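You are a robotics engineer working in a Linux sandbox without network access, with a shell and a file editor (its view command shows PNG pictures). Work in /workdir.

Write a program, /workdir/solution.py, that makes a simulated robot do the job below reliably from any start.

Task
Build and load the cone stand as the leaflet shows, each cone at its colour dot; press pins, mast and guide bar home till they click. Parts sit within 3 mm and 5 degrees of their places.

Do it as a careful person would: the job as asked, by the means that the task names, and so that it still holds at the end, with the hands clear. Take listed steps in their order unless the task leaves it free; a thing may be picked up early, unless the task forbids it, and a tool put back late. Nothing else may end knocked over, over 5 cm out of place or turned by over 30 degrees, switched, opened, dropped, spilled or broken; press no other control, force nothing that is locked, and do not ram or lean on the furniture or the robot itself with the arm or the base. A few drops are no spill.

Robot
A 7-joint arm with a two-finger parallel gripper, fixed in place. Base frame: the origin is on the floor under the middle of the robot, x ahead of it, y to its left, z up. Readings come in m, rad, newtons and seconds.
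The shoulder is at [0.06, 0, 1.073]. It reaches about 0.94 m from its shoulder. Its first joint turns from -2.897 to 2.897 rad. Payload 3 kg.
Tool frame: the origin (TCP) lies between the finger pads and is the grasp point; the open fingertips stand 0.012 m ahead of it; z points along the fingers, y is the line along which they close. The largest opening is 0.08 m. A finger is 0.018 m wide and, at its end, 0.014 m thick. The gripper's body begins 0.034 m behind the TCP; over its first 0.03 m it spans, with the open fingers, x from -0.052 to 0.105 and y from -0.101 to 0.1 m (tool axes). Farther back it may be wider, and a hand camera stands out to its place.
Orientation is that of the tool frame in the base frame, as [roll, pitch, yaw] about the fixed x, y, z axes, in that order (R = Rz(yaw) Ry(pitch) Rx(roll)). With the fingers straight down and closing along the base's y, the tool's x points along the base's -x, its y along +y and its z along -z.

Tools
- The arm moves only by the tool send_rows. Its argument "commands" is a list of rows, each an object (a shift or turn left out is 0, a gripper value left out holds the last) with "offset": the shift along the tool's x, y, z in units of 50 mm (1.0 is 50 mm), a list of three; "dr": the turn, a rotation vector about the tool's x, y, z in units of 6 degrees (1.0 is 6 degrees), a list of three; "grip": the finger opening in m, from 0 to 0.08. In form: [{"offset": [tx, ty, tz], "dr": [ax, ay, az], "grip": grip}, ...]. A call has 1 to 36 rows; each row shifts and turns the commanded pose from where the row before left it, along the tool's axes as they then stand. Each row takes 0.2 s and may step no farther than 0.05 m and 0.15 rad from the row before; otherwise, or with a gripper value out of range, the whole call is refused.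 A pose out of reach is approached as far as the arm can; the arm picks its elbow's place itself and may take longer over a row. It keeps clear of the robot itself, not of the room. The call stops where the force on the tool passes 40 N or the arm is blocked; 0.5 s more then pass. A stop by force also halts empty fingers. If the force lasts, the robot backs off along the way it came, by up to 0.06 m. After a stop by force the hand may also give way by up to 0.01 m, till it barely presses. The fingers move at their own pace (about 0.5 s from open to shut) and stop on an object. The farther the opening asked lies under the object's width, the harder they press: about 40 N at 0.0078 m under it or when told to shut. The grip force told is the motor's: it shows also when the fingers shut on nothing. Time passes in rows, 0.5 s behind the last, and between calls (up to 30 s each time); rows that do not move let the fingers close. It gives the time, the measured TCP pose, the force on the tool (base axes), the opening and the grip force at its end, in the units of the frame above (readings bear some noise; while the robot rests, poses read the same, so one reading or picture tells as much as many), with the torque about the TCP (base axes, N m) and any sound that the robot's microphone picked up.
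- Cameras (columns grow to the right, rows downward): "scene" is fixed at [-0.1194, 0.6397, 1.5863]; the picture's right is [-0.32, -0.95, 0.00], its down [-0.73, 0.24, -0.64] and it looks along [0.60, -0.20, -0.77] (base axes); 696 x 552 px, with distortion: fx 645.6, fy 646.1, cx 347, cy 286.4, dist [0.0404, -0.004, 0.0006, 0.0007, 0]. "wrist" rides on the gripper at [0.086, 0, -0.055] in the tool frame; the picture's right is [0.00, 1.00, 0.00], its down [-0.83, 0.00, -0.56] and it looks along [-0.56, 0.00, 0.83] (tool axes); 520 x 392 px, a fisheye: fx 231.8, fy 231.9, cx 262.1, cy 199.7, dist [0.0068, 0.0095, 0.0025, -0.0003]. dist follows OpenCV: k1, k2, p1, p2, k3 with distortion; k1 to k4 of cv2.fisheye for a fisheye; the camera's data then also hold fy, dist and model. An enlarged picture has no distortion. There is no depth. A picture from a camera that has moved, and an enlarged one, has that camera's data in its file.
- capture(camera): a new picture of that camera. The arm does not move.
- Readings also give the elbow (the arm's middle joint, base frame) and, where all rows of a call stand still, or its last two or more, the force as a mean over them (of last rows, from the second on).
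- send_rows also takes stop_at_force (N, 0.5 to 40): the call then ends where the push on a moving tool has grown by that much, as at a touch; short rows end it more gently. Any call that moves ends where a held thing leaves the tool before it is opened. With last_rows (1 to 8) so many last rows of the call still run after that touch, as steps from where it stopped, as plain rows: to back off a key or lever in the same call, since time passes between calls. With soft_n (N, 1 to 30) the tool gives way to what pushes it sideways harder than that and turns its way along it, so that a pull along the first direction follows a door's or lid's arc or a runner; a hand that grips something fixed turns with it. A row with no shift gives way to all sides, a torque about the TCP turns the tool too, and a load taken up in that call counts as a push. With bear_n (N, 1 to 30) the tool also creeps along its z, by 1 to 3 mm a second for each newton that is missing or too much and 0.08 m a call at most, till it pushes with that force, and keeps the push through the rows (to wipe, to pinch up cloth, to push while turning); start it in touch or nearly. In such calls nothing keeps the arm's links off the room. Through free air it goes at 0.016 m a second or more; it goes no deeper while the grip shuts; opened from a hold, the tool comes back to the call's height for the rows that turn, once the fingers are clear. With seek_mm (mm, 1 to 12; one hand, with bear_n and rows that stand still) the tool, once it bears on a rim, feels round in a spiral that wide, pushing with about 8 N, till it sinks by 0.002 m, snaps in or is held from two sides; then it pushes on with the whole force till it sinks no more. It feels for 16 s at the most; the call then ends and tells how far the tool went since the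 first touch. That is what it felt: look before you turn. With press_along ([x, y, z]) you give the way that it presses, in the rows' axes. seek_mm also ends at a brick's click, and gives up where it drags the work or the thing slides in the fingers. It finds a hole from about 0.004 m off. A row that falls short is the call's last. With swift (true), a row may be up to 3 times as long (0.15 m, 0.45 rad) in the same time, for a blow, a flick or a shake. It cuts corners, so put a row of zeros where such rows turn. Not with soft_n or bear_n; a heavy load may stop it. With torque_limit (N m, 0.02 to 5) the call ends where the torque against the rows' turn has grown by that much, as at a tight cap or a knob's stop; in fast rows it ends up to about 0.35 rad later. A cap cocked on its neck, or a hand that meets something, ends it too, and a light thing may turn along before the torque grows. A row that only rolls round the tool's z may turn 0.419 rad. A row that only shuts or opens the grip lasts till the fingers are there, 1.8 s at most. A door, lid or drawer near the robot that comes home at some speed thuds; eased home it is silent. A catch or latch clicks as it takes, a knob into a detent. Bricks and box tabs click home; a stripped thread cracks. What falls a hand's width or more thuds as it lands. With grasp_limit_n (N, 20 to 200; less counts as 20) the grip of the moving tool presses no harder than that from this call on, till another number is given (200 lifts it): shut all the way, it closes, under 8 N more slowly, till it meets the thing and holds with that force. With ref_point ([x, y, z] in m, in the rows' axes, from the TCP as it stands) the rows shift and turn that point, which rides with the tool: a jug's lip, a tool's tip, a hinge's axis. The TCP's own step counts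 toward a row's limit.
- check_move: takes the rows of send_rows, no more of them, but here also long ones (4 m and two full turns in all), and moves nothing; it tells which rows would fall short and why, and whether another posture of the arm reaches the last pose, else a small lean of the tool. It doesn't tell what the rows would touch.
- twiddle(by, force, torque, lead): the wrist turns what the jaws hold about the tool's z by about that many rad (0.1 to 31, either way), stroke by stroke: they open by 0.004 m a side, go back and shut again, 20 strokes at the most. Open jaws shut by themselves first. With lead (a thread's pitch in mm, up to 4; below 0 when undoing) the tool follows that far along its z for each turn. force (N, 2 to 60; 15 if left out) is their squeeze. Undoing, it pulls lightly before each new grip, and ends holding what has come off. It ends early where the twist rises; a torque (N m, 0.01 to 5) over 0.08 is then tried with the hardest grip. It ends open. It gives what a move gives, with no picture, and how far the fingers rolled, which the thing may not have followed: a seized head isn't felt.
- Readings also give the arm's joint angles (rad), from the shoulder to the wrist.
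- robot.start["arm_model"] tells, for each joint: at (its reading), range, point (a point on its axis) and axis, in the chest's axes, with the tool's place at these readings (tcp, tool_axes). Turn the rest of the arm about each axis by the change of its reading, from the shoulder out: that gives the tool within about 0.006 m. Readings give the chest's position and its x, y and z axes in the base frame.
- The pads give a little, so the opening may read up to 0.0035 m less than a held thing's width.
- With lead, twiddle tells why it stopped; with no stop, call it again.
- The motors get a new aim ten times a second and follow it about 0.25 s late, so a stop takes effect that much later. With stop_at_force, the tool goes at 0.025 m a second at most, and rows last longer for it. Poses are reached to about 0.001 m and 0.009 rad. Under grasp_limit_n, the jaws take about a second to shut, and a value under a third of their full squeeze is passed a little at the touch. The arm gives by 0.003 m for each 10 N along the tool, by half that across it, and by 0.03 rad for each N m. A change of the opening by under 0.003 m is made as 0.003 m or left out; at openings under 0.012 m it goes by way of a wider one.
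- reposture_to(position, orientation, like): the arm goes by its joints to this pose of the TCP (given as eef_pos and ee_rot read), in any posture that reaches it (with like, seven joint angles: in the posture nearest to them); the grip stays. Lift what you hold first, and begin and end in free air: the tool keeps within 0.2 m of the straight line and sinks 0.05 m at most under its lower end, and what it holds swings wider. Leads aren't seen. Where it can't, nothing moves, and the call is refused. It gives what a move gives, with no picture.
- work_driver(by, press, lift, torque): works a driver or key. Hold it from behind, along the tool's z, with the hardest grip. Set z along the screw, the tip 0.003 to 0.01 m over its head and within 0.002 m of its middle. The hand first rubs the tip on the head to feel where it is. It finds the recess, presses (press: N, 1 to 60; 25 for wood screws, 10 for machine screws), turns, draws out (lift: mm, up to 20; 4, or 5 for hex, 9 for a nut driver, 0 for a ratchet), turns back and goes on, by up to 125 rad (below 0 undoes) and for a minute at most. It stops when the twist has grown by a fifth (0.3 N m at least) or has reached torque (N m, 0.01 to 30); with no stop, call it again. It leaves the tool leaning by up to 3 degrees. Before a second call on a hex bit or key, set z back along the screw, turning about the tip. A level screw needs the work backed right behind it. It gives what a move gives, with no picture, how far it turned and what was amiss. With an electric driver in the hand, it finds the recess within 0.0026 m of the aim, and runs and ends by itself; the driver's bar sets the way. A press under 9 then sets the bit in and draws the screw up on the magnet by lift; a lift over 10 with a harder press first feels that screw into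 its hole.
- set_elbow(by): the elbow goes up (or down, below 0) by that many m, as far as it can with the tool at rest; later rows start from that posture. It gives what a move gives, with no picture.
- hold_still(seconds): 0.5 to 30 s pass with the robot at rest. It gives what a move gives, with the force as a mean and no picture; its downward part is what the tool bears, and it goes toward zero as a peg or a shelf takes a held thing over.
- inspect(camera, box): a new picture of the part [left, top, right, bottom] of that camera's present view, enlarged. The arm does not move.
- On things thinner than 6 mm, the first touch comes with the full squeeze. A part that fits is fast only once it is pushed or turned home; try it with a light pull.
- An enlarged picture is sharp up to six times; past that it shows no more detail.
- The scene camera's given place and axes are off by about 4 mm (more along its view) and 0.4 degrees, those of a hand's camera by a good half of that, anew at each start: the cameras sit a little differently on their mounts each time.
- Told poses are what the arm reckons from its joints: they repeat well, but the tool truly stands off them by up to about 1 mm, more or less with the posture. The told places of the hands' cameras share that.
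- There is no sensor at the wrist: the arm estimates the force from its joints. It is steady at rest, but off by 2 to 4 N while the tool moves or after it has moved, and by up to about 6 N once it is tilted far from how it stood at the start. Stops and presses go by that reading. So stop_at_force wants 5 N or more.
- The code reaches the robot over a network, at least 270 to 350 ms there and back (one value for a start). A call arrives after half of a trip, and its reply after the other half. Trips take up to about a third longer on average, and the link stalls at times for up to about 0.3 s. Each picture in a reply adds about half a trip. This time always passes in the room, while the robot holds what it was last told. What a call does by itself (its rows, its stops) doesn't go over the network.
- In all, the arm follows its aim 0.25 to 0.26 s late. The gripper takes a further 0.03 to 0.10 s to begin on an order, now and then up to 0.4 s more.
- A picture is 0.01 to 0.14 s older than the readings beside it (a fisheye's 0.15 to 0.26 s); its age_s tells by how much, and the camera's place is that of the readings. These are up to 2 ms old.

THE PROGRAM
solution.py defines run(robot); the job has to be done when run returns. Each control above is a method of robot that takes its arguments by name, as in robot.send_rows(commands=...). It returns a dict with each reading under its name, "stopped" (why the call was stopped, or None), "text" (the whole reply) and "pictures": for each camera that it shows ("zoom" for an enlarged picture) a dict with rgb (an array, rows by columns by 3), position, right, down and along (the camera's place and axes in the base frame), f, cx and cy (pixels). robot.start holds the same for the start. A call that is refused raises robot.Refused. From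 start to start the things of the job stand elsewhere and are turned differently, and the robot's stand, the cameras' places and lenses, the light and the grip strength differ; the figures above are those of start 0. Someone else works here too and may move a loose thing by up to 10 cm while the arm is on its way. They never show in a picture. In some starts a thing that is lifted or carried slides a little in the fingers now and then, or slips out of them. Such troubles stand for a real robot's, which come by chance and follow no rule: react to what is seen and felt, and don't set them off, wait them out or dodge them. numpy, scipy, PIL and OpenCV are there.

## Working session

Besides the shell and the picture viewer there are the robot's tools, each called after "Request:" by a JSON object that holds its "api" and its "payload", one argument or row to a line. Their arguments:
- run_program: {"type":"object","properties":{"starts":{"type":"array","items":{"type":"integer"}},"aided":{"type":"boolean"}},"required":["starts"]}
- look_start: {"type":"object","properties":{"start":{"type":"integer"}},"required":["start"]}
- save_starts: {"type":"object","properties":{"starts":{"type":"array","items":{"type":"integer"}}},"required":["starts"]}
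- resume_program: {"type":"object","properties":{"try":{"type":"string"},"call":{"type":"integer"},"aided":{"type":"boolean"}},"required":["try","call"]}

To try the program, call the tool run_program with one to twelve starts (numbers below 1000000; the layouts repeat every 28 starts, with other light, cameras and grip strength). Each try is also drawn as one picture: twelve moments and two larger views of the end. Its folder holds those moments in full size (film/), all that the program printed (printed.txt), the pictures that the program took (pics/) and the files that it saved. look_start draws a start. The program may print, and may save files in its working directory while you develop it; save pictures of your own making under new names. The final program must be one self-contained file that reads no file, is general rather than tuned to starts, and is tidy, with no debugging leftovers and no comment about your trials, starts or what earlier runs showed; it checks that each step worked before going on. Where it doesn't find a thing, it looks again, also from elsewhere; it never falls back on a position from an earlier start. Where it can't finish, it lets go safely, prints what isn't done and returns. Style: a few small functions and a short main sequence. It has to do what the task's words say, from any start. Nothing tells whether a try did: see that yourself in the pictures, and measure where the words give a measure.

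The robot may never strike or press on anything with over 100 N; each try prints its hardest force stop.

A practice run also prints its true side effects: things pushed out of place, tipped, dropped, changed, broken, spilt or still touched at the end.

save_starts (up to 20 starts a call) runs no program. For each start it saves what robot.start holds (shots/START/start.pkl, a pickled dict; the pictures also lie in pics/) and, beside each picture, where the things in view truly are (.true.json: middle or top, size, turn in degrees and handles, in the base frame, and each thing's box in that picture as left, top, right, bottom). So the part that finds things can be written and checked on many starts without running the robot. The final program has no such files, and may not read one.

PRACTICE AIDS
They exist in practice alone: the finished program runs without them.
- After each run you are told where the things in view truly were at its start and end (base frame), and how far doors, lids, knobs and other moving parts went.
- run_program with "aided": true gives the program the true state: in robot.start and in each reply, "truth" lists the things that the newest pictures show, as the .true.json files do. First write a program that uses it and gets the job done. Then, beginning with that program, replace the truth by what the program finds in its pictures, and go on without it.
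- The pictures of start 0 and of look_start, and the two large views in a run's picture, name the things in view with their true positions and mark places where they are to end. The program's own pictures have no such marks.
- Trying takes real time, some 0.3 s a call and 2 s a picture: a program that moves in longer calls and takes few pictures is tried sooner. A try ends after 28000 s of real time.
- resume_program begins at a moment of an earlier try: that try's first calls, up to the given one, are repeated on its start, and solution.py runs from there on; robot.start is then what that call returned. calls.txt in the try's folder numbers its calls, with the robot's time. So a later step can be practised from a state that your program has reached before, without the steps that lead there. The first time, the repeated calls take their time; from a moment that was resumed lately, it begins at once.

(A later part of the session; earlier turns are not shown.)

```bash
cd /workdir && ls && wc -l src/* && cat src/85_bench*
```

```text
build.sh
old
pics
runs
shots
solution.py
src
start0
w
   82 src/10_head.py
   57 src/20_shapes.py
  146 src/25_kit.py
   63 src/30_camera.py
  129 src/40_fit.py
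  203 src/50_arm.py
   68 src/60_base.py
  227 src/70_survey.py
  164 src/80_plan.py
  165 src/85_bench.py
  453 src/90_job.py
 1757 total
# ---------------------------------------------------------------- keeping track of the table

# Places over the base from which the whole board is seen: x and y in mm, and the hand's yaw and tilt in degrees.
STATIONS = [(-150, 20, 15, 0), (-280, -90, 65, 0), (-90, -100, 90, 10), (100, -110, 90, 20), (290, -90, 115, 0),
            (150, 20, 200, 0)]
PERCH = Pose((0, -0.13, 0.3), facing(90 * DEG))
COUNTS = {PIN: 4, PAD: 4, HOLDER: 4, **dict.fromkeys(CONES, 1), MAST: 1, BAR: 1}
HOMES = {PIN: RACK, PAD: PEGS, MAST: [STAND]}


class Bench:
    """Knows where the base, the loose and the fitted parts and the furniture are, and steers the arm among them."""

    def __init__(self, robot):
        self.arm, self.loose, self.furniture = Arm(robot), [], np.zeros((0, 3))
        self.base = self.stations = self.posts = self.first_sight = None
        self.leaflet, self.fitted = [], {}  # all jobs in order, each a kind of part and its post, and the parts fitted
        self.load = self.refuge = None  # what the fingers hold, in the tool's frame, and a pose at which they can let go
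        self.suspects = []  # where the part in work may be if something goes wrong
        self.bumps = []  # points where the fingers have met something unforeseen

    @property
    def jobs(self):
        return [job for job in self.leaflet if job not in self.fitted]

    @property
    def parts(self):
        return [*self.loose, *self.fitted.values()]

    def relief(self, planned=(), without=()):
        parts = [*planned, *(part for part in self.parts if part not in without)]
        points = [self.base(FIXTURES), self.furniture, *self.bumps, *(part.skin for part in parts)]
        return Relief(self.base, np.concatenate(points))

    def target(self, kind, post):
        """A part as it is to end on a post: one of the holes or the socket.  A cone does not lean with its pin."""
        post = self.posts[post]
        return Part(kind, Pose(post.p, self.base.R if kind in CONES else post.R) @ Pose(Z * kind.seat))

    def missing(self, kind):
        return COUNTS[kind] - sum(part.kind is kind for part in self.parts)

    def possible(self, part):
        """Whether a part can be there: neither beyond the table's edge nor in the leaflet or the basket."""
        buried = Relief(self.base, self.furniture).lift(part.skin, 0)
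        return self.base.inv(part.middle)[1] > TABLE_EDGE and buried < 20 * MM

    def safe(self, part):
        """Whether a part is well back from the table's edge."""
        return self.base.inv(part.middle)[1] > TABLE_EDGE + 45 * MM

    def travel(self, goal, **options):
        """Loads are carried low; the empty hand stays over the height of any loose part.  Felt can seem lost and not be."""
        arm = self.arm
        body, floor = (np.r_[hand(arm.opening), self.load.skin], TABLE) if self.load else (hand(0.08), 0.1)
        if arm.askew and not self.load and arm.go(*route(arm.joints, self.relief(), arm.pose, self.base @ PERCH, body, floor)):
            arm.straighten()
        for _ in range(4):
            if arm.go(*route(arm.joints, self.relief(), arm.pose, goal, body, floor), **options):
                return
            if not (self.load and "left the tool" in str(arm.reading["stopped"]) and arm.holds(self.load.kind)):
                break
        raise Trouble("the arm was stopped on its way")

    def side_looks(self, part, pose):
        """Close pictures of a part from beside a tool pose.  They add what one line of sight does not tell."""
        sides = [pose @ Pose(Y * side) for side in (-0.07, 0.07)]
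        station = best_pose(self.arm.joints, self.relief([part]), sides, hand(0.08) + 15 * MM * Z, 0.1).pose
        if station is None:
            return []
        self.travel(station)
        return self.arm.looks(part)

    def tour(self):
        for station in self.stations:
            self.travel(station, grip=0.08)
            yield

    def measure(self, guess):
        """Measure the base and the camera's mount from several sides; the wide pictures, or None if it is not there."""
        self.base, sightings, views = guess, [], []
        self.stations = [guess @ Pose(np.array([x, y, 250]) * MM, facing(yaw * DEG, tilt * DEG))
                         for x, y, yaw, tilt in STATIONS]
        for _ in self.tour():
            views.append(self.arm.look())
            close = self.arm.look(guess(grid((-0.14, 0.14), (-0.05, 0.02), [0])))
            sightings += [(close, found[1]) for found in [find_marks(close, guess.p[2])] if found]
        if len(sightings) < 3:
            return None
        self.base, self.arm.mount, error = measure_base(guess, sightings)
        note("base", self.base.p * 1e3, len(sightings), error * 1e3)
        for view in views:
            view.pose = view.told.nudged(self.arm.mount)
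        return views if error < 1.5 * MM else None

    def take_stock(self):
        """Find the base, the furniture and the parts, and list the jobs."""
        views = next(filter(None, map(self.measure, base_guesses(self.arm))), None)
        if not views:
            raise Trouble("the base is not to be found")
        keep("survey", views, self.base)
        volume, ground = Volume(self.base, views), self.relief()
        self.furniture, self.first_sight = volume.furniture(), volume.tints
        self.posts = [self.base @ Pose(place) for place in (*HOLES, SOCKET)]
        self.leaflet = [(kind, post) for kinds in ([PIN] * 4, [PAD] * 4, [HOLDER] * 4, volume.cones_by_dots())
                        for post, kind in enumerate(kinds)] + [(MAST, 4), (BAR, 4)]
        for kind, count in COUNTS.items():
            homes = [Part(kind, self.base @ Pose(home)) for home in HOMES.get(kind, [])]
            guesses = volume.guesses(kind, count + 1) if kind.colour else []
            self.loose += list(filter(self.possible, find(homes, guesses, views, ground)))[:count]
        note("stock", *map(tell, self.loose))
        if any(map(self.missing, COUNTS)):
            self.search()

    def strike_off(self, views):
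        """Forget the parts that are in doubt or that wide pictures no longer show where they were, and return them."""
        def quality(part):
            return refit(part, views, (1.5, 1), (1, 1), 0.4 * MM)[1]

        gone = [part for part in self.loose if part not in self.suspects and not convincing(part, quality(part))]
        self.loose = [part for part in self.loose if part not in self.suspects + gone]
        topmost = {post: (kind, post) for kind, post in self.fitted}.values()
        pulled = [job for job in topmost if job[0].sunk and quality(self.fitted[job]) < 0.09]
        return self.suspects + gone + [self.fitted.pop(job) for job in pulled]

    def search(self):
        """Look over the table again, and then closely at each place where a missing part may be."""
        views = [self.arm.look() for _ in self.tour()]
        keep("survey", views, self.base, self.loose, list(self.fitted.values()), self.suspects)
        guesses = self.strike_off(views)
        for view, part in itertools.product(views, self.parts):
            view.hide(part.skin)
        volume = Volume(self.base, views, self.first_sight)
        for kind in filter(self.missing, COUNTS):
            count = self.missing(kind) + 2
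            more = volume.rods(kind, self.relief()) if kind.thin else volume.guesses(kind, count, (0, BOARD, TABLE))
            guesses += itertools.islice(filter(self.possible, more), count if kind.thin else None)
        close = list(zip(*[[self.arm.look(guess.skin) for guess in guesses] for _ in self.tour()]))
        keep("close", guesses, close)
        found = [self.examine(guess, close.pop(0), volume) for guess in guesses]
        note("found", *[f"\n      {tell(guess)} -> {tell(part)} {quality:.2f}" for guess, (quality, part) in zip(guesses, found)])
        for trust, part in sorted(found, key=lambda one: -one[0]):
            if part.kind is MAST:  # its ends look alike, but when it topples its foot stays near where it was
                was = next(guess for guess in guesses if guess.kind is MAST).pose.p
                part = min(part, part.flipped, key=lambda end: np.linalg.norm(end.pose.p - was))
            known = any(coincide(part, other) for other in self.parts)
            if trust > 0.3 * part.kind.clear and self.missing(part.kind) and self.possible(part) and not known:
                self.loose.append(levelled(part, self.base))

    def examine(self, guess, views, volume):
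        """How far to trust what close pictures show near a guess, and the part."""
        part, quality = recognise(guess, views, guess.kind.sure)
        return self.trust(part, quality, volume), end_for_end(part, views)

    def trust(self, part, quality, volume):
        """Any straight edge can pass for a thin part: the bar has to fit well, a fallen rod to be new and rest on something."""
        if part.kind is BAR:
            return quality - 0.22
        if not part.kind.thin or abs(part.pose.axis[2]) > 0.995:
            return quality
        buried = Relief(self.base, self.base(FIXTURES)).lift(part.middle[None], 0) > 2 * MM
        resting = not buried and self.relief().lift(part.core, 0) > -part.kind.width - MM
        return 1.2 * quality * volume.newness(part) * resting
```

```bash
cd /workdir && cat src/90_job*
```

```text
# ---------------------------------------------------------------- handling one part

TOUCH = 8  # newtons


def pinch(arm, kind):
    """Shut the fingers on a part; the tool's pose.  Felt would pinch its peg, so it is held lightly and lifted at once."""
    down, tool, up = arm.pose, arm.measured, arm.pose.shifted(Z * 17 * MM)
    for opening in kind.squeezes:
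        if not arm.follow([arm.pose, arm.pose, up, up], grip=opening, grasp_limit_n=20):
            arm.go(up, grip=opening)
        if arm.holds(kind):
            return tool
        note("  EMPTY", arm.opening)
        arm.grip(kind.opening)
        arm.go(down, stop_at_force=TOUCH)
    if not kind.squeezes:
        arm.grip(0)
    if not arm.holds(kind):
        raise Trouble("the fingers shut on nothing")
    return arm.measured


def sight(bench, part, above):
    """The part as close pictures show it: from over it and, where that leaves doubt, from the side too."""
    arm, kind = bench.arm, part.kind
    bench.travel(above, grip=kind.opening)
    views = arm.looks(part)
    seen, quality = refit(part, views, (3, 0.7), (1.5, 2), tries=6)
    if kind is BAR or quality < 0.8 * kind.clear:
        note("doubt", f"q {quality:.2f}")
        views += bench.side_looks(part, above)
        bench.travel(above)
        guesses = [part, recognise(seen, views, kind.sure)[0] if kind is BAR else seen]
        seen, quality = likelier([refit(guess, views, (4, 4), (2, 2), tries=6) for guess in guesses], views)
    note("pick", f"q {quality:.2f}", bench.base.inv.R @ (seen.middle - part.middle) * 1e3, angle(seen.pose.axis, part.pose.axis) / DEG)
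    keep("pick", views, part, seen)
    if quality < 0.2:
        raise Trouble("it is no longer where it was")
    return seen if part.upright else end_for_end(seen, views)


def pick(bench, part, grasp):
    """Look again at a part and take it; False if it is too far from where it was thought to be for this grasp."""
    arm, kind = bench.arm, part.kind
    note("PICK", tell(part), f"cost {grasp.cost:.2f} rise {grasp.rise * 1e3:.0f}", round(yaw_of((bench.base.inv @ grasp.pose).R) / DEG), round(angle(grasp.pose.axis, -Z) / DEG))
    rise = part.skin[:, 2].max() + 20 * MM - grasp.pose(np.concatenate(fingers(kind.opening)))[:, 2].min()
    seen = sight(bench, part, grasp.pose.shifted(Z * rise))
    if np.linalg.norm(seen.core - part.core, axis=1).max() > 6 * MM:
        note("REPLAN", tell(seen))
        part.pose = seen.pose
        return False
    goal = (grasp.pose.shifted(seen.middle - part.middle) if kind.round and part.upright
            else seen.pose @ part.pose.inv @ grasp.pose) @ Pose(-arm.centre)
    arm.go(Pose((*goal.p[:2], arm.pose.p[2]), goal.R))
    arm.go(goal.shifted(-Z * 3 * MM * (kind.thin and grasp.rise > 8 * MM)), stop_at_force=TOUCH)
    if arm.measured.p[2] > goal.p[2] + 2.5 * MM:
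        bench.bumps.append(arm.measured(np.concatenate([finger[finger[:, 2] > 9 * MM] for finger in fingers(arm.opening)])))
        raise Trouble("the fingers met something")
    tool = pinch(arm, kind)
    note("grip", arm.opening, arm.reading["gripper_force"], (tool.p - goal.p) * 1e3)
    end = min(seen.ends, key=lambda one: np.linalg.norm(one.pose(Z * kind.grips[0][0]) - tool.p))
    bench.loose.remove(part)
    bench.load, bench.refuge = Part(kind, squared(Part(kind, tool.inv @ end.pose)).pose.shifted(arm.centre)), tool
    return True


def in_hand(arm, load):
    """The load as pictures show it in the fingers, where it may have slid or turned."""
    kind, sway, pivot = load.kind, 6 if load.kind.round else 2.5, Pose(load.pose(Z * load.pose.inv.p[2]))
    by_sleeve = kind is BAR and abs(load.along[1]) > 0.5
    if not arm.holds(kind):
        raise Trouble("it has slipped from the fingers")

    def near(pose, views, sway, tries):
        """Neither the size of squashed felt nor the look along the guide bar tells how far off they are."""
        blind = kind in (PAD, BAR) and not by_sleeve
        frame = arm.pose @ Pose(pivot.p, turn(Y * np.arctan(load.pose.axis[0] / load.pose.axis[2]) * blind))
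        turns = (1.5, sway, 0) if kind.round else (1.5, sway, 1.5) if by_sleeve else (0.3, sway, 0.5)
        pose, quality = fit(kind.held or kind.shape, pose, views, frame, (0.1 if blind else 1.5, 0.5, 3), turns, tries=tries)
        share = shown(Part(kind, pose), views) / shown(Part(kind, arm.pose @ load.pose), views)
        return pose, quality * min(1.1 * share, 1) ** 2

    def closely(pose):
        """A turn about the grip is hard to see, so it is only believed if it fits clearly better than a slide."""
        views, grip = arm.looks(Part(kind, pose)), load.pose.inv(pivot.p)
        keep("hand", views, Part(kind, arm.pose @ load.pose), Part(kind, pose))
        slid = near(Pose(pose(grip), arm.pose.R @ load.pose.R) @ Pose(-grip), views, 0.4, 8)
        turned = near(pose, views, sway, 8)
        return turned if turned[1] > slid[1] + 0.05 else slid

    pose, quality = closely(arm.pose @ load.pose)
    q0 = quality
    if quality < 0.8 * kind.clear:
        steps, tilts = np.arange(-10, 11, 5) * MM, np.arange(-60, 61, 2 * sway) * DEG
        slips = [arm.pose @ pivot.nudged(slip) @ pivot.inv @ load.pose
                 for slip in np.r_[grid(steps, [0], steps, [0], [0], [0]), grid([0], [0], steps[1:], [0], tilts, [0])]]
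        wide = [arm.look(np.concatenate([slip(kind.shape.at[::20]) for slip in slips]))]
        pose, quality = fittest([(pose, quality), closely(fittest(near(slip, wide, sway, 0) for slip in slips)[0])])
    new = Part(kind, arm.pose.inv @ pose)
    note("hand", f"q {q0:.2f} {quality:.2f}", (new.pose(Z * load.pose.inv.p[2]) - load.pose(Z * load.pose.inv.p[2])) * 1e3, (new.pose.p - load.pose.p) * 1e3, Rotation.from_matrix(new.pose.R @ load.pose.R.T).as_rotvec() / DEG, arm.opening, arm.reading["gripper_force"])
    if quality < kind.clear / (4 if by_sleeve else 3):
        raise Trouble("it is not to be seen in the fingers")
    if kind is PIN and quality > 0.8 * kind.clear:
        arm.centre = new.pose(Z * new.pose.inv.p[2]) * Y
    return new


def hover(bench, seat, height):
    """Carry the load to some height over its seat and see how it sits in the fingers; the plan to release it."""
    for _ in range(3):
        planned, release = bench.load, plan_release(bench.arm.joints, bench.relief(), bench.load, seat, 6 * MM)
        if release.pose is None:
            raise Trouble("there is no room to set it down")
        bench.travel(release.pose.shifted(seat.pose.axis * height * seat.upright + Z * (20 * MM - release.rise * bool(height))))
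        bench.refuge = bench.refuge if height else release.pose
        bench.load = in_hand(bench.arm, planned)
        if angle(planned.pose.axis, bench.load.pose.axis) < 6 * DEG:
            return release
    raise Trouble("it keeps turning in the fingers")


def aligned(tool, load, target):
    """The tool pose, turned as little as can be, that brings the load to the target."""
    now = tool @ load.pose
    R = swing(now.axis, target.pose.axis) @ now.R
    if not load.kind.round:
        R = max((target.pose.R @ spin.R for spin in load.kind.spins), key=lambda other: np.trace(other.T @ R))
    return Pose(target.pose.p, R) @ load.pose.inv


def held_well(load):
    """Whether the fingers close on a part's axis, rather than holding it by their very tips."""
    return np.linalg.norm(load.pose.inv.p[:2]) < 6 * MM


def peck(arm, seated, foot, entry):
    """Try for a hole at spots along the camera's line of sight.  Feeling round would only bend a long or slanting hold."""
    ahead, height = unit(-seated.R[:, 0] * (1, 1, 0)), entry + 8 * MM
    for step in np.array([0, -1, 1, -2, 2, -3, 3]) * 1.5 * MM:
        spot = seated.shifted(ahead * step)
        arm.settle(spot.shifted(Z * height), foot)
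        arm.go(spot, step=0.7 * MM, stop_at_force=6)
        note("peck", step * 1e3, (arm.measured.p[2] - seated.p[2]) * 1e3, arm.reading["ft_force"])
        if arm.measured.p[2] - spot.p[2] < 7 * MM:
            return
        height = max(arm.measured.p[2] - spot.p[2], entry) + 5 * MM
        arm.go(spot.shifted(Z * height))


def insert(bench, target):
    """Line the load up over the target by sight and lower it with a light touch; the tool's pose once it is in."""
    arm, kind, up = bench.arm, target.kind, target.pose.axis
    entry = kind.entry - kind.seat
    for reach, aside in ((3, 0), (5, 1.2), (7, -1.2)):
        rise = hover(bench, target, entry).rise
        seated, foot, arm.clicked = aligned(arm.pose, bench.load, target), bench.load.pose.p, False
        if kind is MAST or kind is PIN and angle(seated.axis, -up) > 25 * DEG:
            peck(arm, seated @ Pose(Y * aside * MM), foot, entry)
        else:
            arm.settle(seated.shifted(up * (entry + 8 * MM)), foot)
            arm.go(seated.shifted(up * (rise or -2 * MM)), stop_at_force=TOUCH)
            if kind is not PAD and abs(arm.measured.p[2] - seated.p[2] - entry) < 3 * MM:
                arm.feel(-up, reach)
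                note("seek", arm.reading["stopped"])
        note("down", f"{(arm.measured.p[2] - seated.p[2]) * 1e3:.1f} of {rise * 1e3:.1f}", (bench.base.inv.R @ (arm.measured(bench.load.pose.p) - target.pose.p))[:2] * 1e3, arm.reading["ft_force"], arm.clicked, round(yaw_of((bench.base.inv @ seated).R) / DEG), round(angle(seated.axis, -Z) / DEG))
        if arm.measured.p[2] - seated.p[2] < kind.slide + (12 if held_well(bench.load) else 7) * MM:
            return Pose(arm.measured.p, seated.R)
    raise Trouble("it does not go in")


def press(arm, seated):
    """Push down harder and harder, making up for how the arm bends, till it clicks."""
    for _ in range(9):
        straight = Pose((*seated.p[:2], arm.measured.p[2]), seated.R)
        gave = arm.go((straight @ arm.measured.inv @ arm.pose).shifted(-Z * 3 * MM))
        note("press", (arm.measured.p - seated.p) * 1e3, arm.reading["ft_force"], arm.clicked)
        if arm.clicked or not gave:
            break
    arm.go(Pose((*seated.p[:2], arm.measured.p[2]), seated.R))


def let_go(bench):
    """Ease the grip so that the part can settle, open and lift clear.  From the guide bar the fingers draw back first."""
    arm, kind = bench.arm, bench.load.kind
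    for opening in (arm.opening + 4 * MM, max(kind.opening, arm.opening + 0.01)):
        arm.grip(min(opening, 0.08))
    bench.load = None
    back = arm.pose.shifted(-arm.pose.axis * 0.03 * (kind is BAR))
    arm.go(back, Pose((*back.p[:2], arm.pose.p[2] + 0.06), back.R))


def check(bench, target):
    """See where the part that was just let go at the target has come to rest."""
    views = [bench.arm.look(target.skin)]
    if target.kind is MAST and target.planted:
        views += bench.side_looks(target, bench.arm.pose)
    seen, quality = refit(target, views, (0.3 if target.planted else 2, 1), (2, 2), tries=6)
    note("check", f"q {quality:.2f}", bench.base.inv.R @ (seen.pose.p - target.pose.p) * 1e3, bench.base.inv.R @ seen.pose.axis / DEG)
    keep("check", views, target, seen)
    if quality < 0.2:
        raise Trouble("it is not where it was put")
    if target.planted and not bench.arm.clicked:
        seen = end_for_end(seen, views)
    bench.loose.append(seen)
    bench.suspects = [seen]
    return seen


def fit_part(bench, part, grasp, target):
    """Take a part to its target.  One that is held by the very fingertips is left to be pressed with a new grip."""
    bench.suspects = [part, target]
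    if not pick(bench, part, grasp):
        return
    seated = insert(bench, target)
    pressed = part.kind.clicks and held_well(bench.load)
    if pressed:
        press(bench.arm, seated)
        if part.kind is BAR and not bench.arm.clicked:
            raise Trouble("it does not click onto the mast")
    let_go(bench)
    seen = check(bench, target)
    if not seen.sits_at(target):
        if bench.arm.clicked or not part.kind.clicks:
            raise Trouble("it does not sit right")
    elif part.kind is MAST and pressed and not bench.arm.clicked:
        seen.pose = seen.flipped.pose  # its ends look alike, but only its foot clicks


def move_part(bench, part, grasp, spot):
    """Take a part to a free spot and lower it till it touches."""
    arm = bench.arm
    bench.suspects = [part, spot]
    if not pick(bench, part, grasp):
        return
    rise = hover(bench, spot, 0).rise
    down = aligned(arm.pose, bench.load, spot).shifted(Z * max(rise - 4 * MM, -2 * MM))
    arm.go(down.shifted(Z * 20 * MM))
    arm.go(down, stop_at_force=TOUCH)
    arm.go(arm.measured)
    let_go(bench)
    check(bench, spot)
    bench.loose[-1] = levelled(bench.loose[-1], bench.base)


def put_back(bench):
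    """If the fingers still hold something, lower it where it was taken or where there is room, and let go."""
    arm = bench.arm
    if bench.load and arm.holds(bench.load.kind):
        with suppress(Trouble):
            bench.travel(bench.refuge.shifted(Z * 35 * MM))
        arm.go(Pose((*arm.pose.p[:2], bench.refuge.p[2]), arm.pose.R), stop_at_force=TOUCH)
        let_go(bench)
    bench.load = None


# ---------------------------------------------------------------- making room

AWKWARD = 13  # the cost from which a plan is only followed if there is no other


def easy(part):
    """The most that a plan for a part should cost."""
    return 2.8 if part.upright else AWKWARD


def due(bench, kind):
    """The targets of the jobs up to the first one for a kind of part."""
    return [bench.target(*job) for job in bench.jobs[:[kind for kind, _ in bench.jobs].index(kind) + 1]]


def onward(bench, part, place):
    """The grasp that would take a loose part from some place to its target, once that is due."""
    *earlier, target = due(bench, part.kind)
    return plan_grasp(bench.arm.joints, bench.relief([*earlier, place], without=[part]), place, target)


def within_reach(bench, part, without):
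    """A tool pose that would lift a part from where it is if some others were gone."""
    relief = bench.relief([part], without)
    return next(filter(None, (plan_hold(bench.arm.joints, relief, hold).pose for hold in holds(part, part))), None)


def set_aside(bench, part, keep_clear=()):
    """Move a part to a free spot from which it can go on easily, standing if that can be done, or else into the open."""
    relief, room, stopgaps = bench.relief(), bench.relief(due(bench, part.kind)[:-1], without=[part]), []
    for points in keep_clear:
        room.add(points)
    can_lie = not part.upright if part.kind is BAR else part.kind is not PAD
    for lying in itertools.compress((False, True), (not part.kind.sunk, can_lie)):
        spots = free_spots(room, part, lying)
        for count in (15, 15, 30, 30) if lying else (5, 10):
            plans = [(plan_grasp(bench.arm.joints, relief, part, spot), spot) for spot in itertools.islice(spots, count)]
            plans = [(onward(bench, part, spot).cost, grasp, spot) for grasp, spot in plans if grasp.pose]
            stopgaps += plans
            for cost, grasp, spot in sorted(plans, key=lambda plan: np.round(plan[0] + plan[1].cost / 2)):
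                if cost < 0.9 * easy(spot):
                    move_part(bench, part, grasp, spot)
                    return True
    if stopgaps and not part.upright and not same_place(part, stopgaps[0][2]):
        move_part(bench, part, *stopgaps[0][1:])
        return True
    return False


def push(bench, part, start, end):
    """Push a part along with shut fingers, and see where it went."""
    arm, shift = bench.arm, end.p - start.p
    bench.suspects = [part, Part(part.kind, part.pose.shifted(shift))]
    note("PUSH", tell(part), bench.base.inv.R @ shift * 1e3, (bench.base.inv @ start).p * 1e3, round(yaw_of((bench.base.inv @ start).R) / DEG), round(angle(start.axis, -Z) / DEG))
    bench.travel(start.shifted(Z * 0.04), grip=0)
    arm.look(part.skin)
    arm.settle(start.shifted(Z * 0.04))
    if arm.go(start, stop_at_force=TOUCH):
        arm.go(start.shifted(shift + unit(shift) * 7 * MM), stop_at_force=TOUCH)
    note("pushed", (bench.base.inv @ arm.measured).p * 1e3, arm.reading["stopped"])
    arm.go(arm.pose.shifted(Z * 0.03 - unit(shift) * 4 * MM))
    bench.search()


def plan_shove(bench, part, without):
    """The tool poses that push a part from a wall or a post and then take it.  What may roll is pushed lengthwise."""
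    relief, along, barred = bench.relief(without=[part, *without]), unit(part.along * (1, 1, 0)), set()
    if part.lying or part.kind is BAR:
        ways = [sign * way for way in (bench.base.R[:, 0], along) if abs(way @ along) > 0.75 for sign in (1, -1)]
    else:
        ways = [bench.base.R @ turn(Z * bearing * DEG) @ X for bearing in range(0, 360, 45) if part.kind in (PAD, HOLDER)]
    inner = part.core[3:-3] if part.kind.thin else 0.85 * part.skin[::10] + 0.15 * part.middle
    for distance, (number, way) in itertools.product(np.arange(0.04, 0.3, 0.02), enumerate(ways)):
        moved = Part(part.kind, part.pose.shifted(way * distance))
        clear = number not in barred and relief.lift(np.concatenate(dotted(inner, inner + way * distance, 3 * MM)), 0) < 0
        level = abs(relief.lift(moved.middle[None], 0) - relief.lift(part.middle[None], 0)) < 2 * MM
        start = clear and level and bench.safe(moved) and plan_push(bench.arm.joints, relief, part, way * distance)
        if not start:
            barred.add(number)
        elif grasp := within_reach(bench, moved, [part, *without]):
            return [start, start.shifted(way * distance), grasp]
    return []


def stir(bench, part):
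    """With no plan left, push a part a little, some way that has more room; False if the fingers cannot get at it."""
    relief, random = bench.relief(without=[part]), np.random.default_rng()

    def crowding(shift):
        heights = [relief.lift((part.core + shift)[:, None], margin * MM) for margin in (4, 14, 40, 80)]
        return np.mean(heights) + random.normal() * 2 * MM

    for shift in sorted(0.035 * np.c_[ROUND[::4], np.zeros(12)] @ bench.base.R.T, key=crowding)[:7]:
        start = bench.safe(part.moved(shift, 0 * Z)) and plan_push(bench.arm.joints, relief, part, shift)
        if start:
            push(bench, part, start, start.shifted(shift))
            return True
    return False


def dig_out(bench, part):
    """Push a part to where it can be taken, or set aside the nearest loose part that keeps the hand from it."""
    poses, gone = plan_shove(bench, part, []), []
    if poses:
        push(bench, part, *poses[:2])
        return True
    for other in sorted(bench.loose, key=lambda other: np.linalg.norm(other.middle - part.middle))[1:13]:
        grasp = within_reach(bench, part, [*gone, other])
        poses = [grasp] * 2 if grasp else plan_shove(bench, part, [*gone, other])
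        if not poses:
            gone.append(other)
        elif set_aside(bench, other, [pose(hand(part.kind.opening)) for pose in poses + bench.arm.joints.line(*poses[:2])]):
            return True
    return False


def make_way(bench, parts):
    """Help on one of some parts that cannot go straight to their targets; False if there is no way to."""
    stuck = [part for part in parts if not within_reach(bench, part, [])]
    return any(set_aside(bench, part) for part in parts if part not in stuck) or any(dig_out(bench, part) for part in stuck)


# ---------------------------------------------------------------- the job

def book(bench, jobs):
    """Strike off a job whose part sits at its place and, where it has to, has clicked.  Note how pins and mast lean."""
    for part, (kind, post) in itertools.product(bench.loose, jobs):
        if part.sits_at(bench.target(kind, post)) and (bench.arm.clicked or not kind.clicks):
            bench.loose.remove(part)
            bench.fitted[kind, post], bench.arm.clicked = part, False
            if kind.sunk:
                foot, pose = bench.posts[post].p, part.pose
                bench.posts[post] = Pose(foot, swing(pose.axis, pose(Z * kind.length) - foot) @ pose.R)
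            return True
    return False


def install(bench, jobs):
    """Work on the handiest of some jobs.  A part that has fallen on the base would be in the way, so it goes first."""
    targets, relief = [bench.target(*job) for job in jobs], bench.relief()
    parts = [part for part in bench.loose if part.kind in dict(jobs)]
    parts = [part for part in parts if (np.abs(bench.base.inv(part.core)[:, :2]) < (0.15, 0.03)).all(1).any()] or parts
    plans = [(part, plan_grasp(bench.arm.joints, relief, part, target), target) for part in parts
             for target in [min((one for one in targets if one.kind is part.kind), key=lambda one: not same_place(part, one))]]
    part, grasp, target = min(plans, key=lambda plan: plan[1].cost, default=(None, NO_CHOICE, None))
    if grasp.cost < AWKWARD or not make_way(bench, parts):
        if grasp.pose:
            fit_part(bench, part, grasp, target)
        elif not any(stir(bench, part) for part in parts if not part.upright or part.kind is PAD):
            bench.suspects = parts
            raise Trouble("it is not in sight and within reach")


def advance(bench):
    """Take one step; True if a job is done.  The cones and the mast would shut the guide bar in, so it is freed first."""
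    jobs = [job for job in bench.jobs if job[0].shape is bench.jobs[0][0].shape]
    if book(bench, jobs):
        return True
    bars = [part for part in bench.loose if part.kind is BAR and len(jobs) == 4 and jobs[0][0] in CONES]
    if not make_way(bench, [bar for bar in bars if onward(bench, bar, bar).cost > easy(bar)]):
        install(bench, jobs)
    return False


def do_next_job(bench):
    """Keep at it till one more part is fitted.  After any trouble the hand is emptied and the table searched."""
    troubles, upset, bench.bumps = [], False, []
    for _ in range(25):
        try:
            if upset:
                put_back(bench)
                bench.search()
            upset = False
            if advance(bench):
                return
        except (Trouble, bench.arm.robot.Refused) as trouble:
            note("TROUBLE", trouble)
            troubles, upset = [*troubles, str(trouble)], True
            if len(troubles) > 9 or troubles.count(str(trouble)) > 4:
                break
    raise Trouble(f"{bench.jobs[0][0].name}: " + "; ".join(dict.fromkeys(troubles or ["it does not go home"])))


def run(robot):
    bench = Bench(robot)
    try:
        bench.take_stock()
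        while bench.jobs:
            do_next_job(bench)
        print("The stand is built and loaded.")
    except Exception as trouble:
        note("END", traceback.format_exc())
        put_back(bench)
        print(f"Stopped ({trouble}). Not fitted:", ", ".join(kind.name for kind, _ in bench.jobs) or "any part")
    if bench.leaflet:
        with suppress(Trouble):
            bench.travel(bench.base @ PERCH)
```

```bash
cd /workdir && cat src/80_plan*
```

```text
# ---------------------------------------------------------------- planning

class Relief:
    """The height of all that stands on the table."""
    CELL, CORNER, SIZE = 2 * MM, np.array([-0.7, -0.5]), np.array([700, 550])

    def __init__(self, base, points):
        self.base, self.top, self.widened = base, np.full(self.SIZE, TABLE, "f4"), {}
        self.add(points)

    def add(self, points):
        points = self.base.inv(points)
        np.maximum.at(self.top, self.index(points), points[:, 2])

    def index(self, points):
        cells = np.clip((points[..., :2] - self.CORNER) / self.CELL, 0, self.SIZE - 1).astype(int)
        return cells[..., 0], cells[..., 1]

    def lift(self, points, margin):
        """How far the points must be raised to be over all that comes within `margin` of them."""
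        if margin not in self.widened:
            disc = cv2.getStructuringElement(cv2.MORPH_ELLIPSE, (2 * round(margin / self.CELL) + 1,) * 2)
            self.widened[margin] = cv2.dilate(self.top, disc)
        points = self.base.inv(points)
        return (self.widened[margin][self.index(points)] - points[..., 2]).max(-1)


def hand(opening):
    """Points on the hand, with some room to spare ahead of its body."""
    return np.concatenate([HAND + 2 * MM * Z, *fingers(opening)])


Choice = namedtuple("Choice", "cost pose rise")
NO_CHOICE = Choice(np.inf, None, 0)


def best_pose(joints, relief, poses, body, give):
    """Of the tool poses, raised by at most `give` where need be, the one with most room and the easiest posture."""
    choices = []
    for pose in (pose for pose in poses if pose.axis[2] < -0.45):
        points = pose(body)
        rise = max(relief.lift(points, 4 * MM) + 2 * MM, 0)
        if rise <= give:
            tight = sum(relief.lift(points, margin * MM) > rise - MM for margin in (6, 8, 10))
            choices.append(Choice(0.4 * tight + rise / (give + MM), pose.shifted(Z * rise), rise))
    if choices:
        reached, q, wrists = joints.solve([choice.pose.shifted(Z * up) for up in (0, 0.1) for choice in choices])
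        effort = np.where(reached, joints.effort(q), np.inf).reshape(2, -1).max(0)
        choices = [choice._replace(cost=choice.cost + more) for choice, more, wrist in zip(choices, effort, wrists)
                   if more < np.inf and relief.lift(wrist, 10 * MM) < -10 * MM]
    return min(choices, key=lambda choice: choice.cost, default=NO_CHOICE)


def plan_release(joints, relief, load, seat, slack=0):
    """The tool pose at which to let go of the load, a part in the tool's frame, so that it ends on its seat."""
    poses = [seat.pose @ spin @ load.pose.inv for spin in load.kind.spins]
    give = 14 * MM if seat.lying else load.kind.slide
    return best_pose(joints, relief, poses, hand(load.kind.opening), give + slack)


def squared(load):
    """A part in the tool's frame as the closing fingers leave it: midway between them and square to them."""
    axis, height = unit(load.pose.axis * (1, 0, 1)), load.pose.inv.p[2]
    squares = [Pose(load.pose(Z * height) * (1, 0, 1), np.c_[np.cross(Y, axis), Y, axis] @ turn(Z * spin * DEG))
               for spin in ([0] if load.kind.round else range(0, 360, 90))]
    return Part(load.kind, max(squares, key=lambda one: np.trace(one.R.T @ load.pose.R)) @ Pose(-Z * height))


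Hold = namedtuple("Hold", "cost end tool give")


def holds(part, seat):
    """The ways to hold a part on its way to its seat, those first in which the hand stays straightest."""
    kind, tilts, ways = part.kind, np.r_[-150:151:10, -45, 45] * DEG, []
    if seat.planted:
        tilts = tilts[tilts > -25 * DEG]  # or the camera would look along the rod
    for end, tilt, roll, (height, side) in itertools.product(part.ends, tilts, kind.rolls, kind.grips):
        first, last = (abs(abs(tilt) - angle(one.pose.axis, Z)) for one in (end, seat))
        if max(first, last) < 63 * DEG:
            cost = (first ** 2 + last ** 2) / (35 * DEG) ** 2 + abs(roll) / 8
            cost += 2 * (height != kind.grips[0][0]) + 2 * (height < 0)
            tool = Pose(Z * height, turn(Z * side * DEG) @ facing(0, tilt) @ turn(X * roll * DEG))
            fingertip = 12 * MM * np.cos(first) + 9.5 * MM * np.sin(first)
            bite = 1.5 * MM if end.lying and (kind.thin or seat.lying) else 6 * MM
            ways.append(Hold(cost, end, tool, fingertip - bite))
    return sorted(ways, key=lambda hold: hold.cost)


def plan_hold(joints, relief, hold):
    poses = [hold.end.pose @ spin @ hold.tool for spin in hold.end.kind.spins]
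    return best_pose(joints, relief, poses, hand(hold.end.kind.opening), hold.give)


def plan_grasp(joints, relief, part, seat):
    """The tool pose at which to take a part so that it can be set on its seat."""
    best = NO_CHOICE
    for hold in holds(part, seat):
        if hold.cost >= best.cost:
            break
        grasp = plan_hold(joints, relief, hold)
        if hold.cost + grasp.cost < best.cost:
            release = plan_release(joints, relief, squared(Part(part.kind, grasp.pose.inv @ hold.end.pose)), seat)
            best = min(best, grasp._replace(cost=hold.cost + grasp.cost + release.cost), key=lambda one: one.cost)
    return best


def plan_push(joints, relief, part, shift):
    """The tool pose from which shut fingers can push a lying part by a shift.  They may all but brush a wall."""
    way, skin, tips = unit(shift), part.skin, np.concatenate(fingers(0))
    tail = skin[skin @ way < (skin @ way).min() + 3 * MM]
    tail = np.r_[tail[:, :2].mean(0), max(tail[:, 2].min(), skin[:, 2].max() - 35 * MM)]
    body = np.r_[HAND, tips - 3.5 * MM * np.sign(tips) * (1, 1, 0)]
    for aside, (tilt, yaw) in itertools.product(np.array([0, 2, -2, 4, -4, 6, -6, 8, -8]) * MM,
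                                                grid((0, 10, -10, 25, -25), range(0, 360, 90)) * DEG):
        R = facing(np.arctan2(way[1], way[0]) + yaw, tilt)
        front = tips[tips[:, 2] > 9 * MM - part.kind.width / 2] @ R.T
        pose = Pose(tail + np.cross(Z, way) * aside - way * ((front @ way).max() + 7 * MM) - Z * front[:, 2].min(), R)
        swept = np.concatenate(body + dotted(0 * shift, shift + way * 7 * MM, 6 * MM)[:, None] @ R)
        choice = best_pose(joints, relief, [pose], np.r_[body, swept], 3 * MM)
        if choice.pose:
            return choice.pose
    return None


def free_spots(relief, part, lying):
    """Places on the board, the roomiest and nearest first, where a part can be put down and taken up again."""
    kind, lean, axis = part.kind, turn(Y * part.kind.topples * DEG * lying), part.pose.axis
    R = lean @ turn(Z * np.pi / 2 * (lying and kind is BAR))
    if kind is MAST and part.lying:
        R = turn(-Z * np.arctan2(axis[1], axis[0])) @ part.pose.R
    rest = Pose((0, 0, 0), swing(R[:, 2], lean[:, 2]) @ R) @ Pose(-Z * kind.length / 2)
    skin = rest(kind.shape.skin)
    floor = BOARD - skin[:, 2].min()
    places = sorted(grid(np.arange(-0.36, 0.37, 0.03), np.arange(-0.09, 0.14, 0.03), [floor]), key=np.linalg.norm)
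    yaws = (0, 180, 270, 225, 315, 90) if lying else (0,) if kind.round else (0, 90, 45, 135)
    spots = [Pose(place, turn(Z * yaw * DEG)) for place, yaw in itertools.product(places, yaws)]
    for margin, tilt in ((30, 50), (12, 50), (12, 70), (12, 120)):
        height = kind.grips[0 if tilt < 90 else -1][0]
        tool = Pose(rest(Z * height) + Z * 14 * MM * lying, lean @ facing(0, tilt * DEG * lying))
        body = np.r_[skin * (1, 1, 0) + Z * skin[:, 2].min(), tool(hand(kind.opening))]
        for spot in list(spots):
            on_board = (np.abs(spot(skin[::20])[:, :2]) < (0.39, 0.15)).all()
            if on_board and relief.lift(relief.base(spot(body)), margin * MM) < MM:
                spots.remove(spot)
                yield Part(kind, relief.base @ spot @ rest)


def route(joints, relief, start, goal, body, floor):
    """Stops on a way that goes straight up, across over all things and if it can over `floor`, and straight down."""
    hub = Pose(relief.base(-0.06 * Y))
    for floor, by_hub, first, last in itertools.product((floor, TABLE), (0, 1), (1, 2), (1, 2)):
        out, home = ([end, Pose(end.p, facing(yaw_of(end.R)))][:count] for end, count in ((start, first), (goal, last)))
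        detour = [Pose(hub.p, turn(Z * (joints.bearing(hub) - joints.bearing(end))) @ end.R) for end in (out[-1], home[-1])]
        marks = out + detour * by_hub + home[::-1]
        level = [Pose(pose.p * (1, 1, 0), pose.R) for pose in marks]
        bodies = [pose(body) for a, b in zip(level, level[1:]) for pose in [a, *joints.line(a, b, 0.01)]]
        height = max(*(relief.lift(points, 14 * MM) + 12 * MM for points in bodies),
                     hub.p[2] + floor - min(points[:, 2].min() for points in bodies))
        stops = [*(pose.shifted(Z * max(height - pose.p[2], 0)) for pose in marks), goal]
        if joints.allow([pose for a, b in zip(stops, stops[1:]) for pose in joints.line(a, b)]):
            return stops
    raise Trouble("the arm has no clear way there")
```

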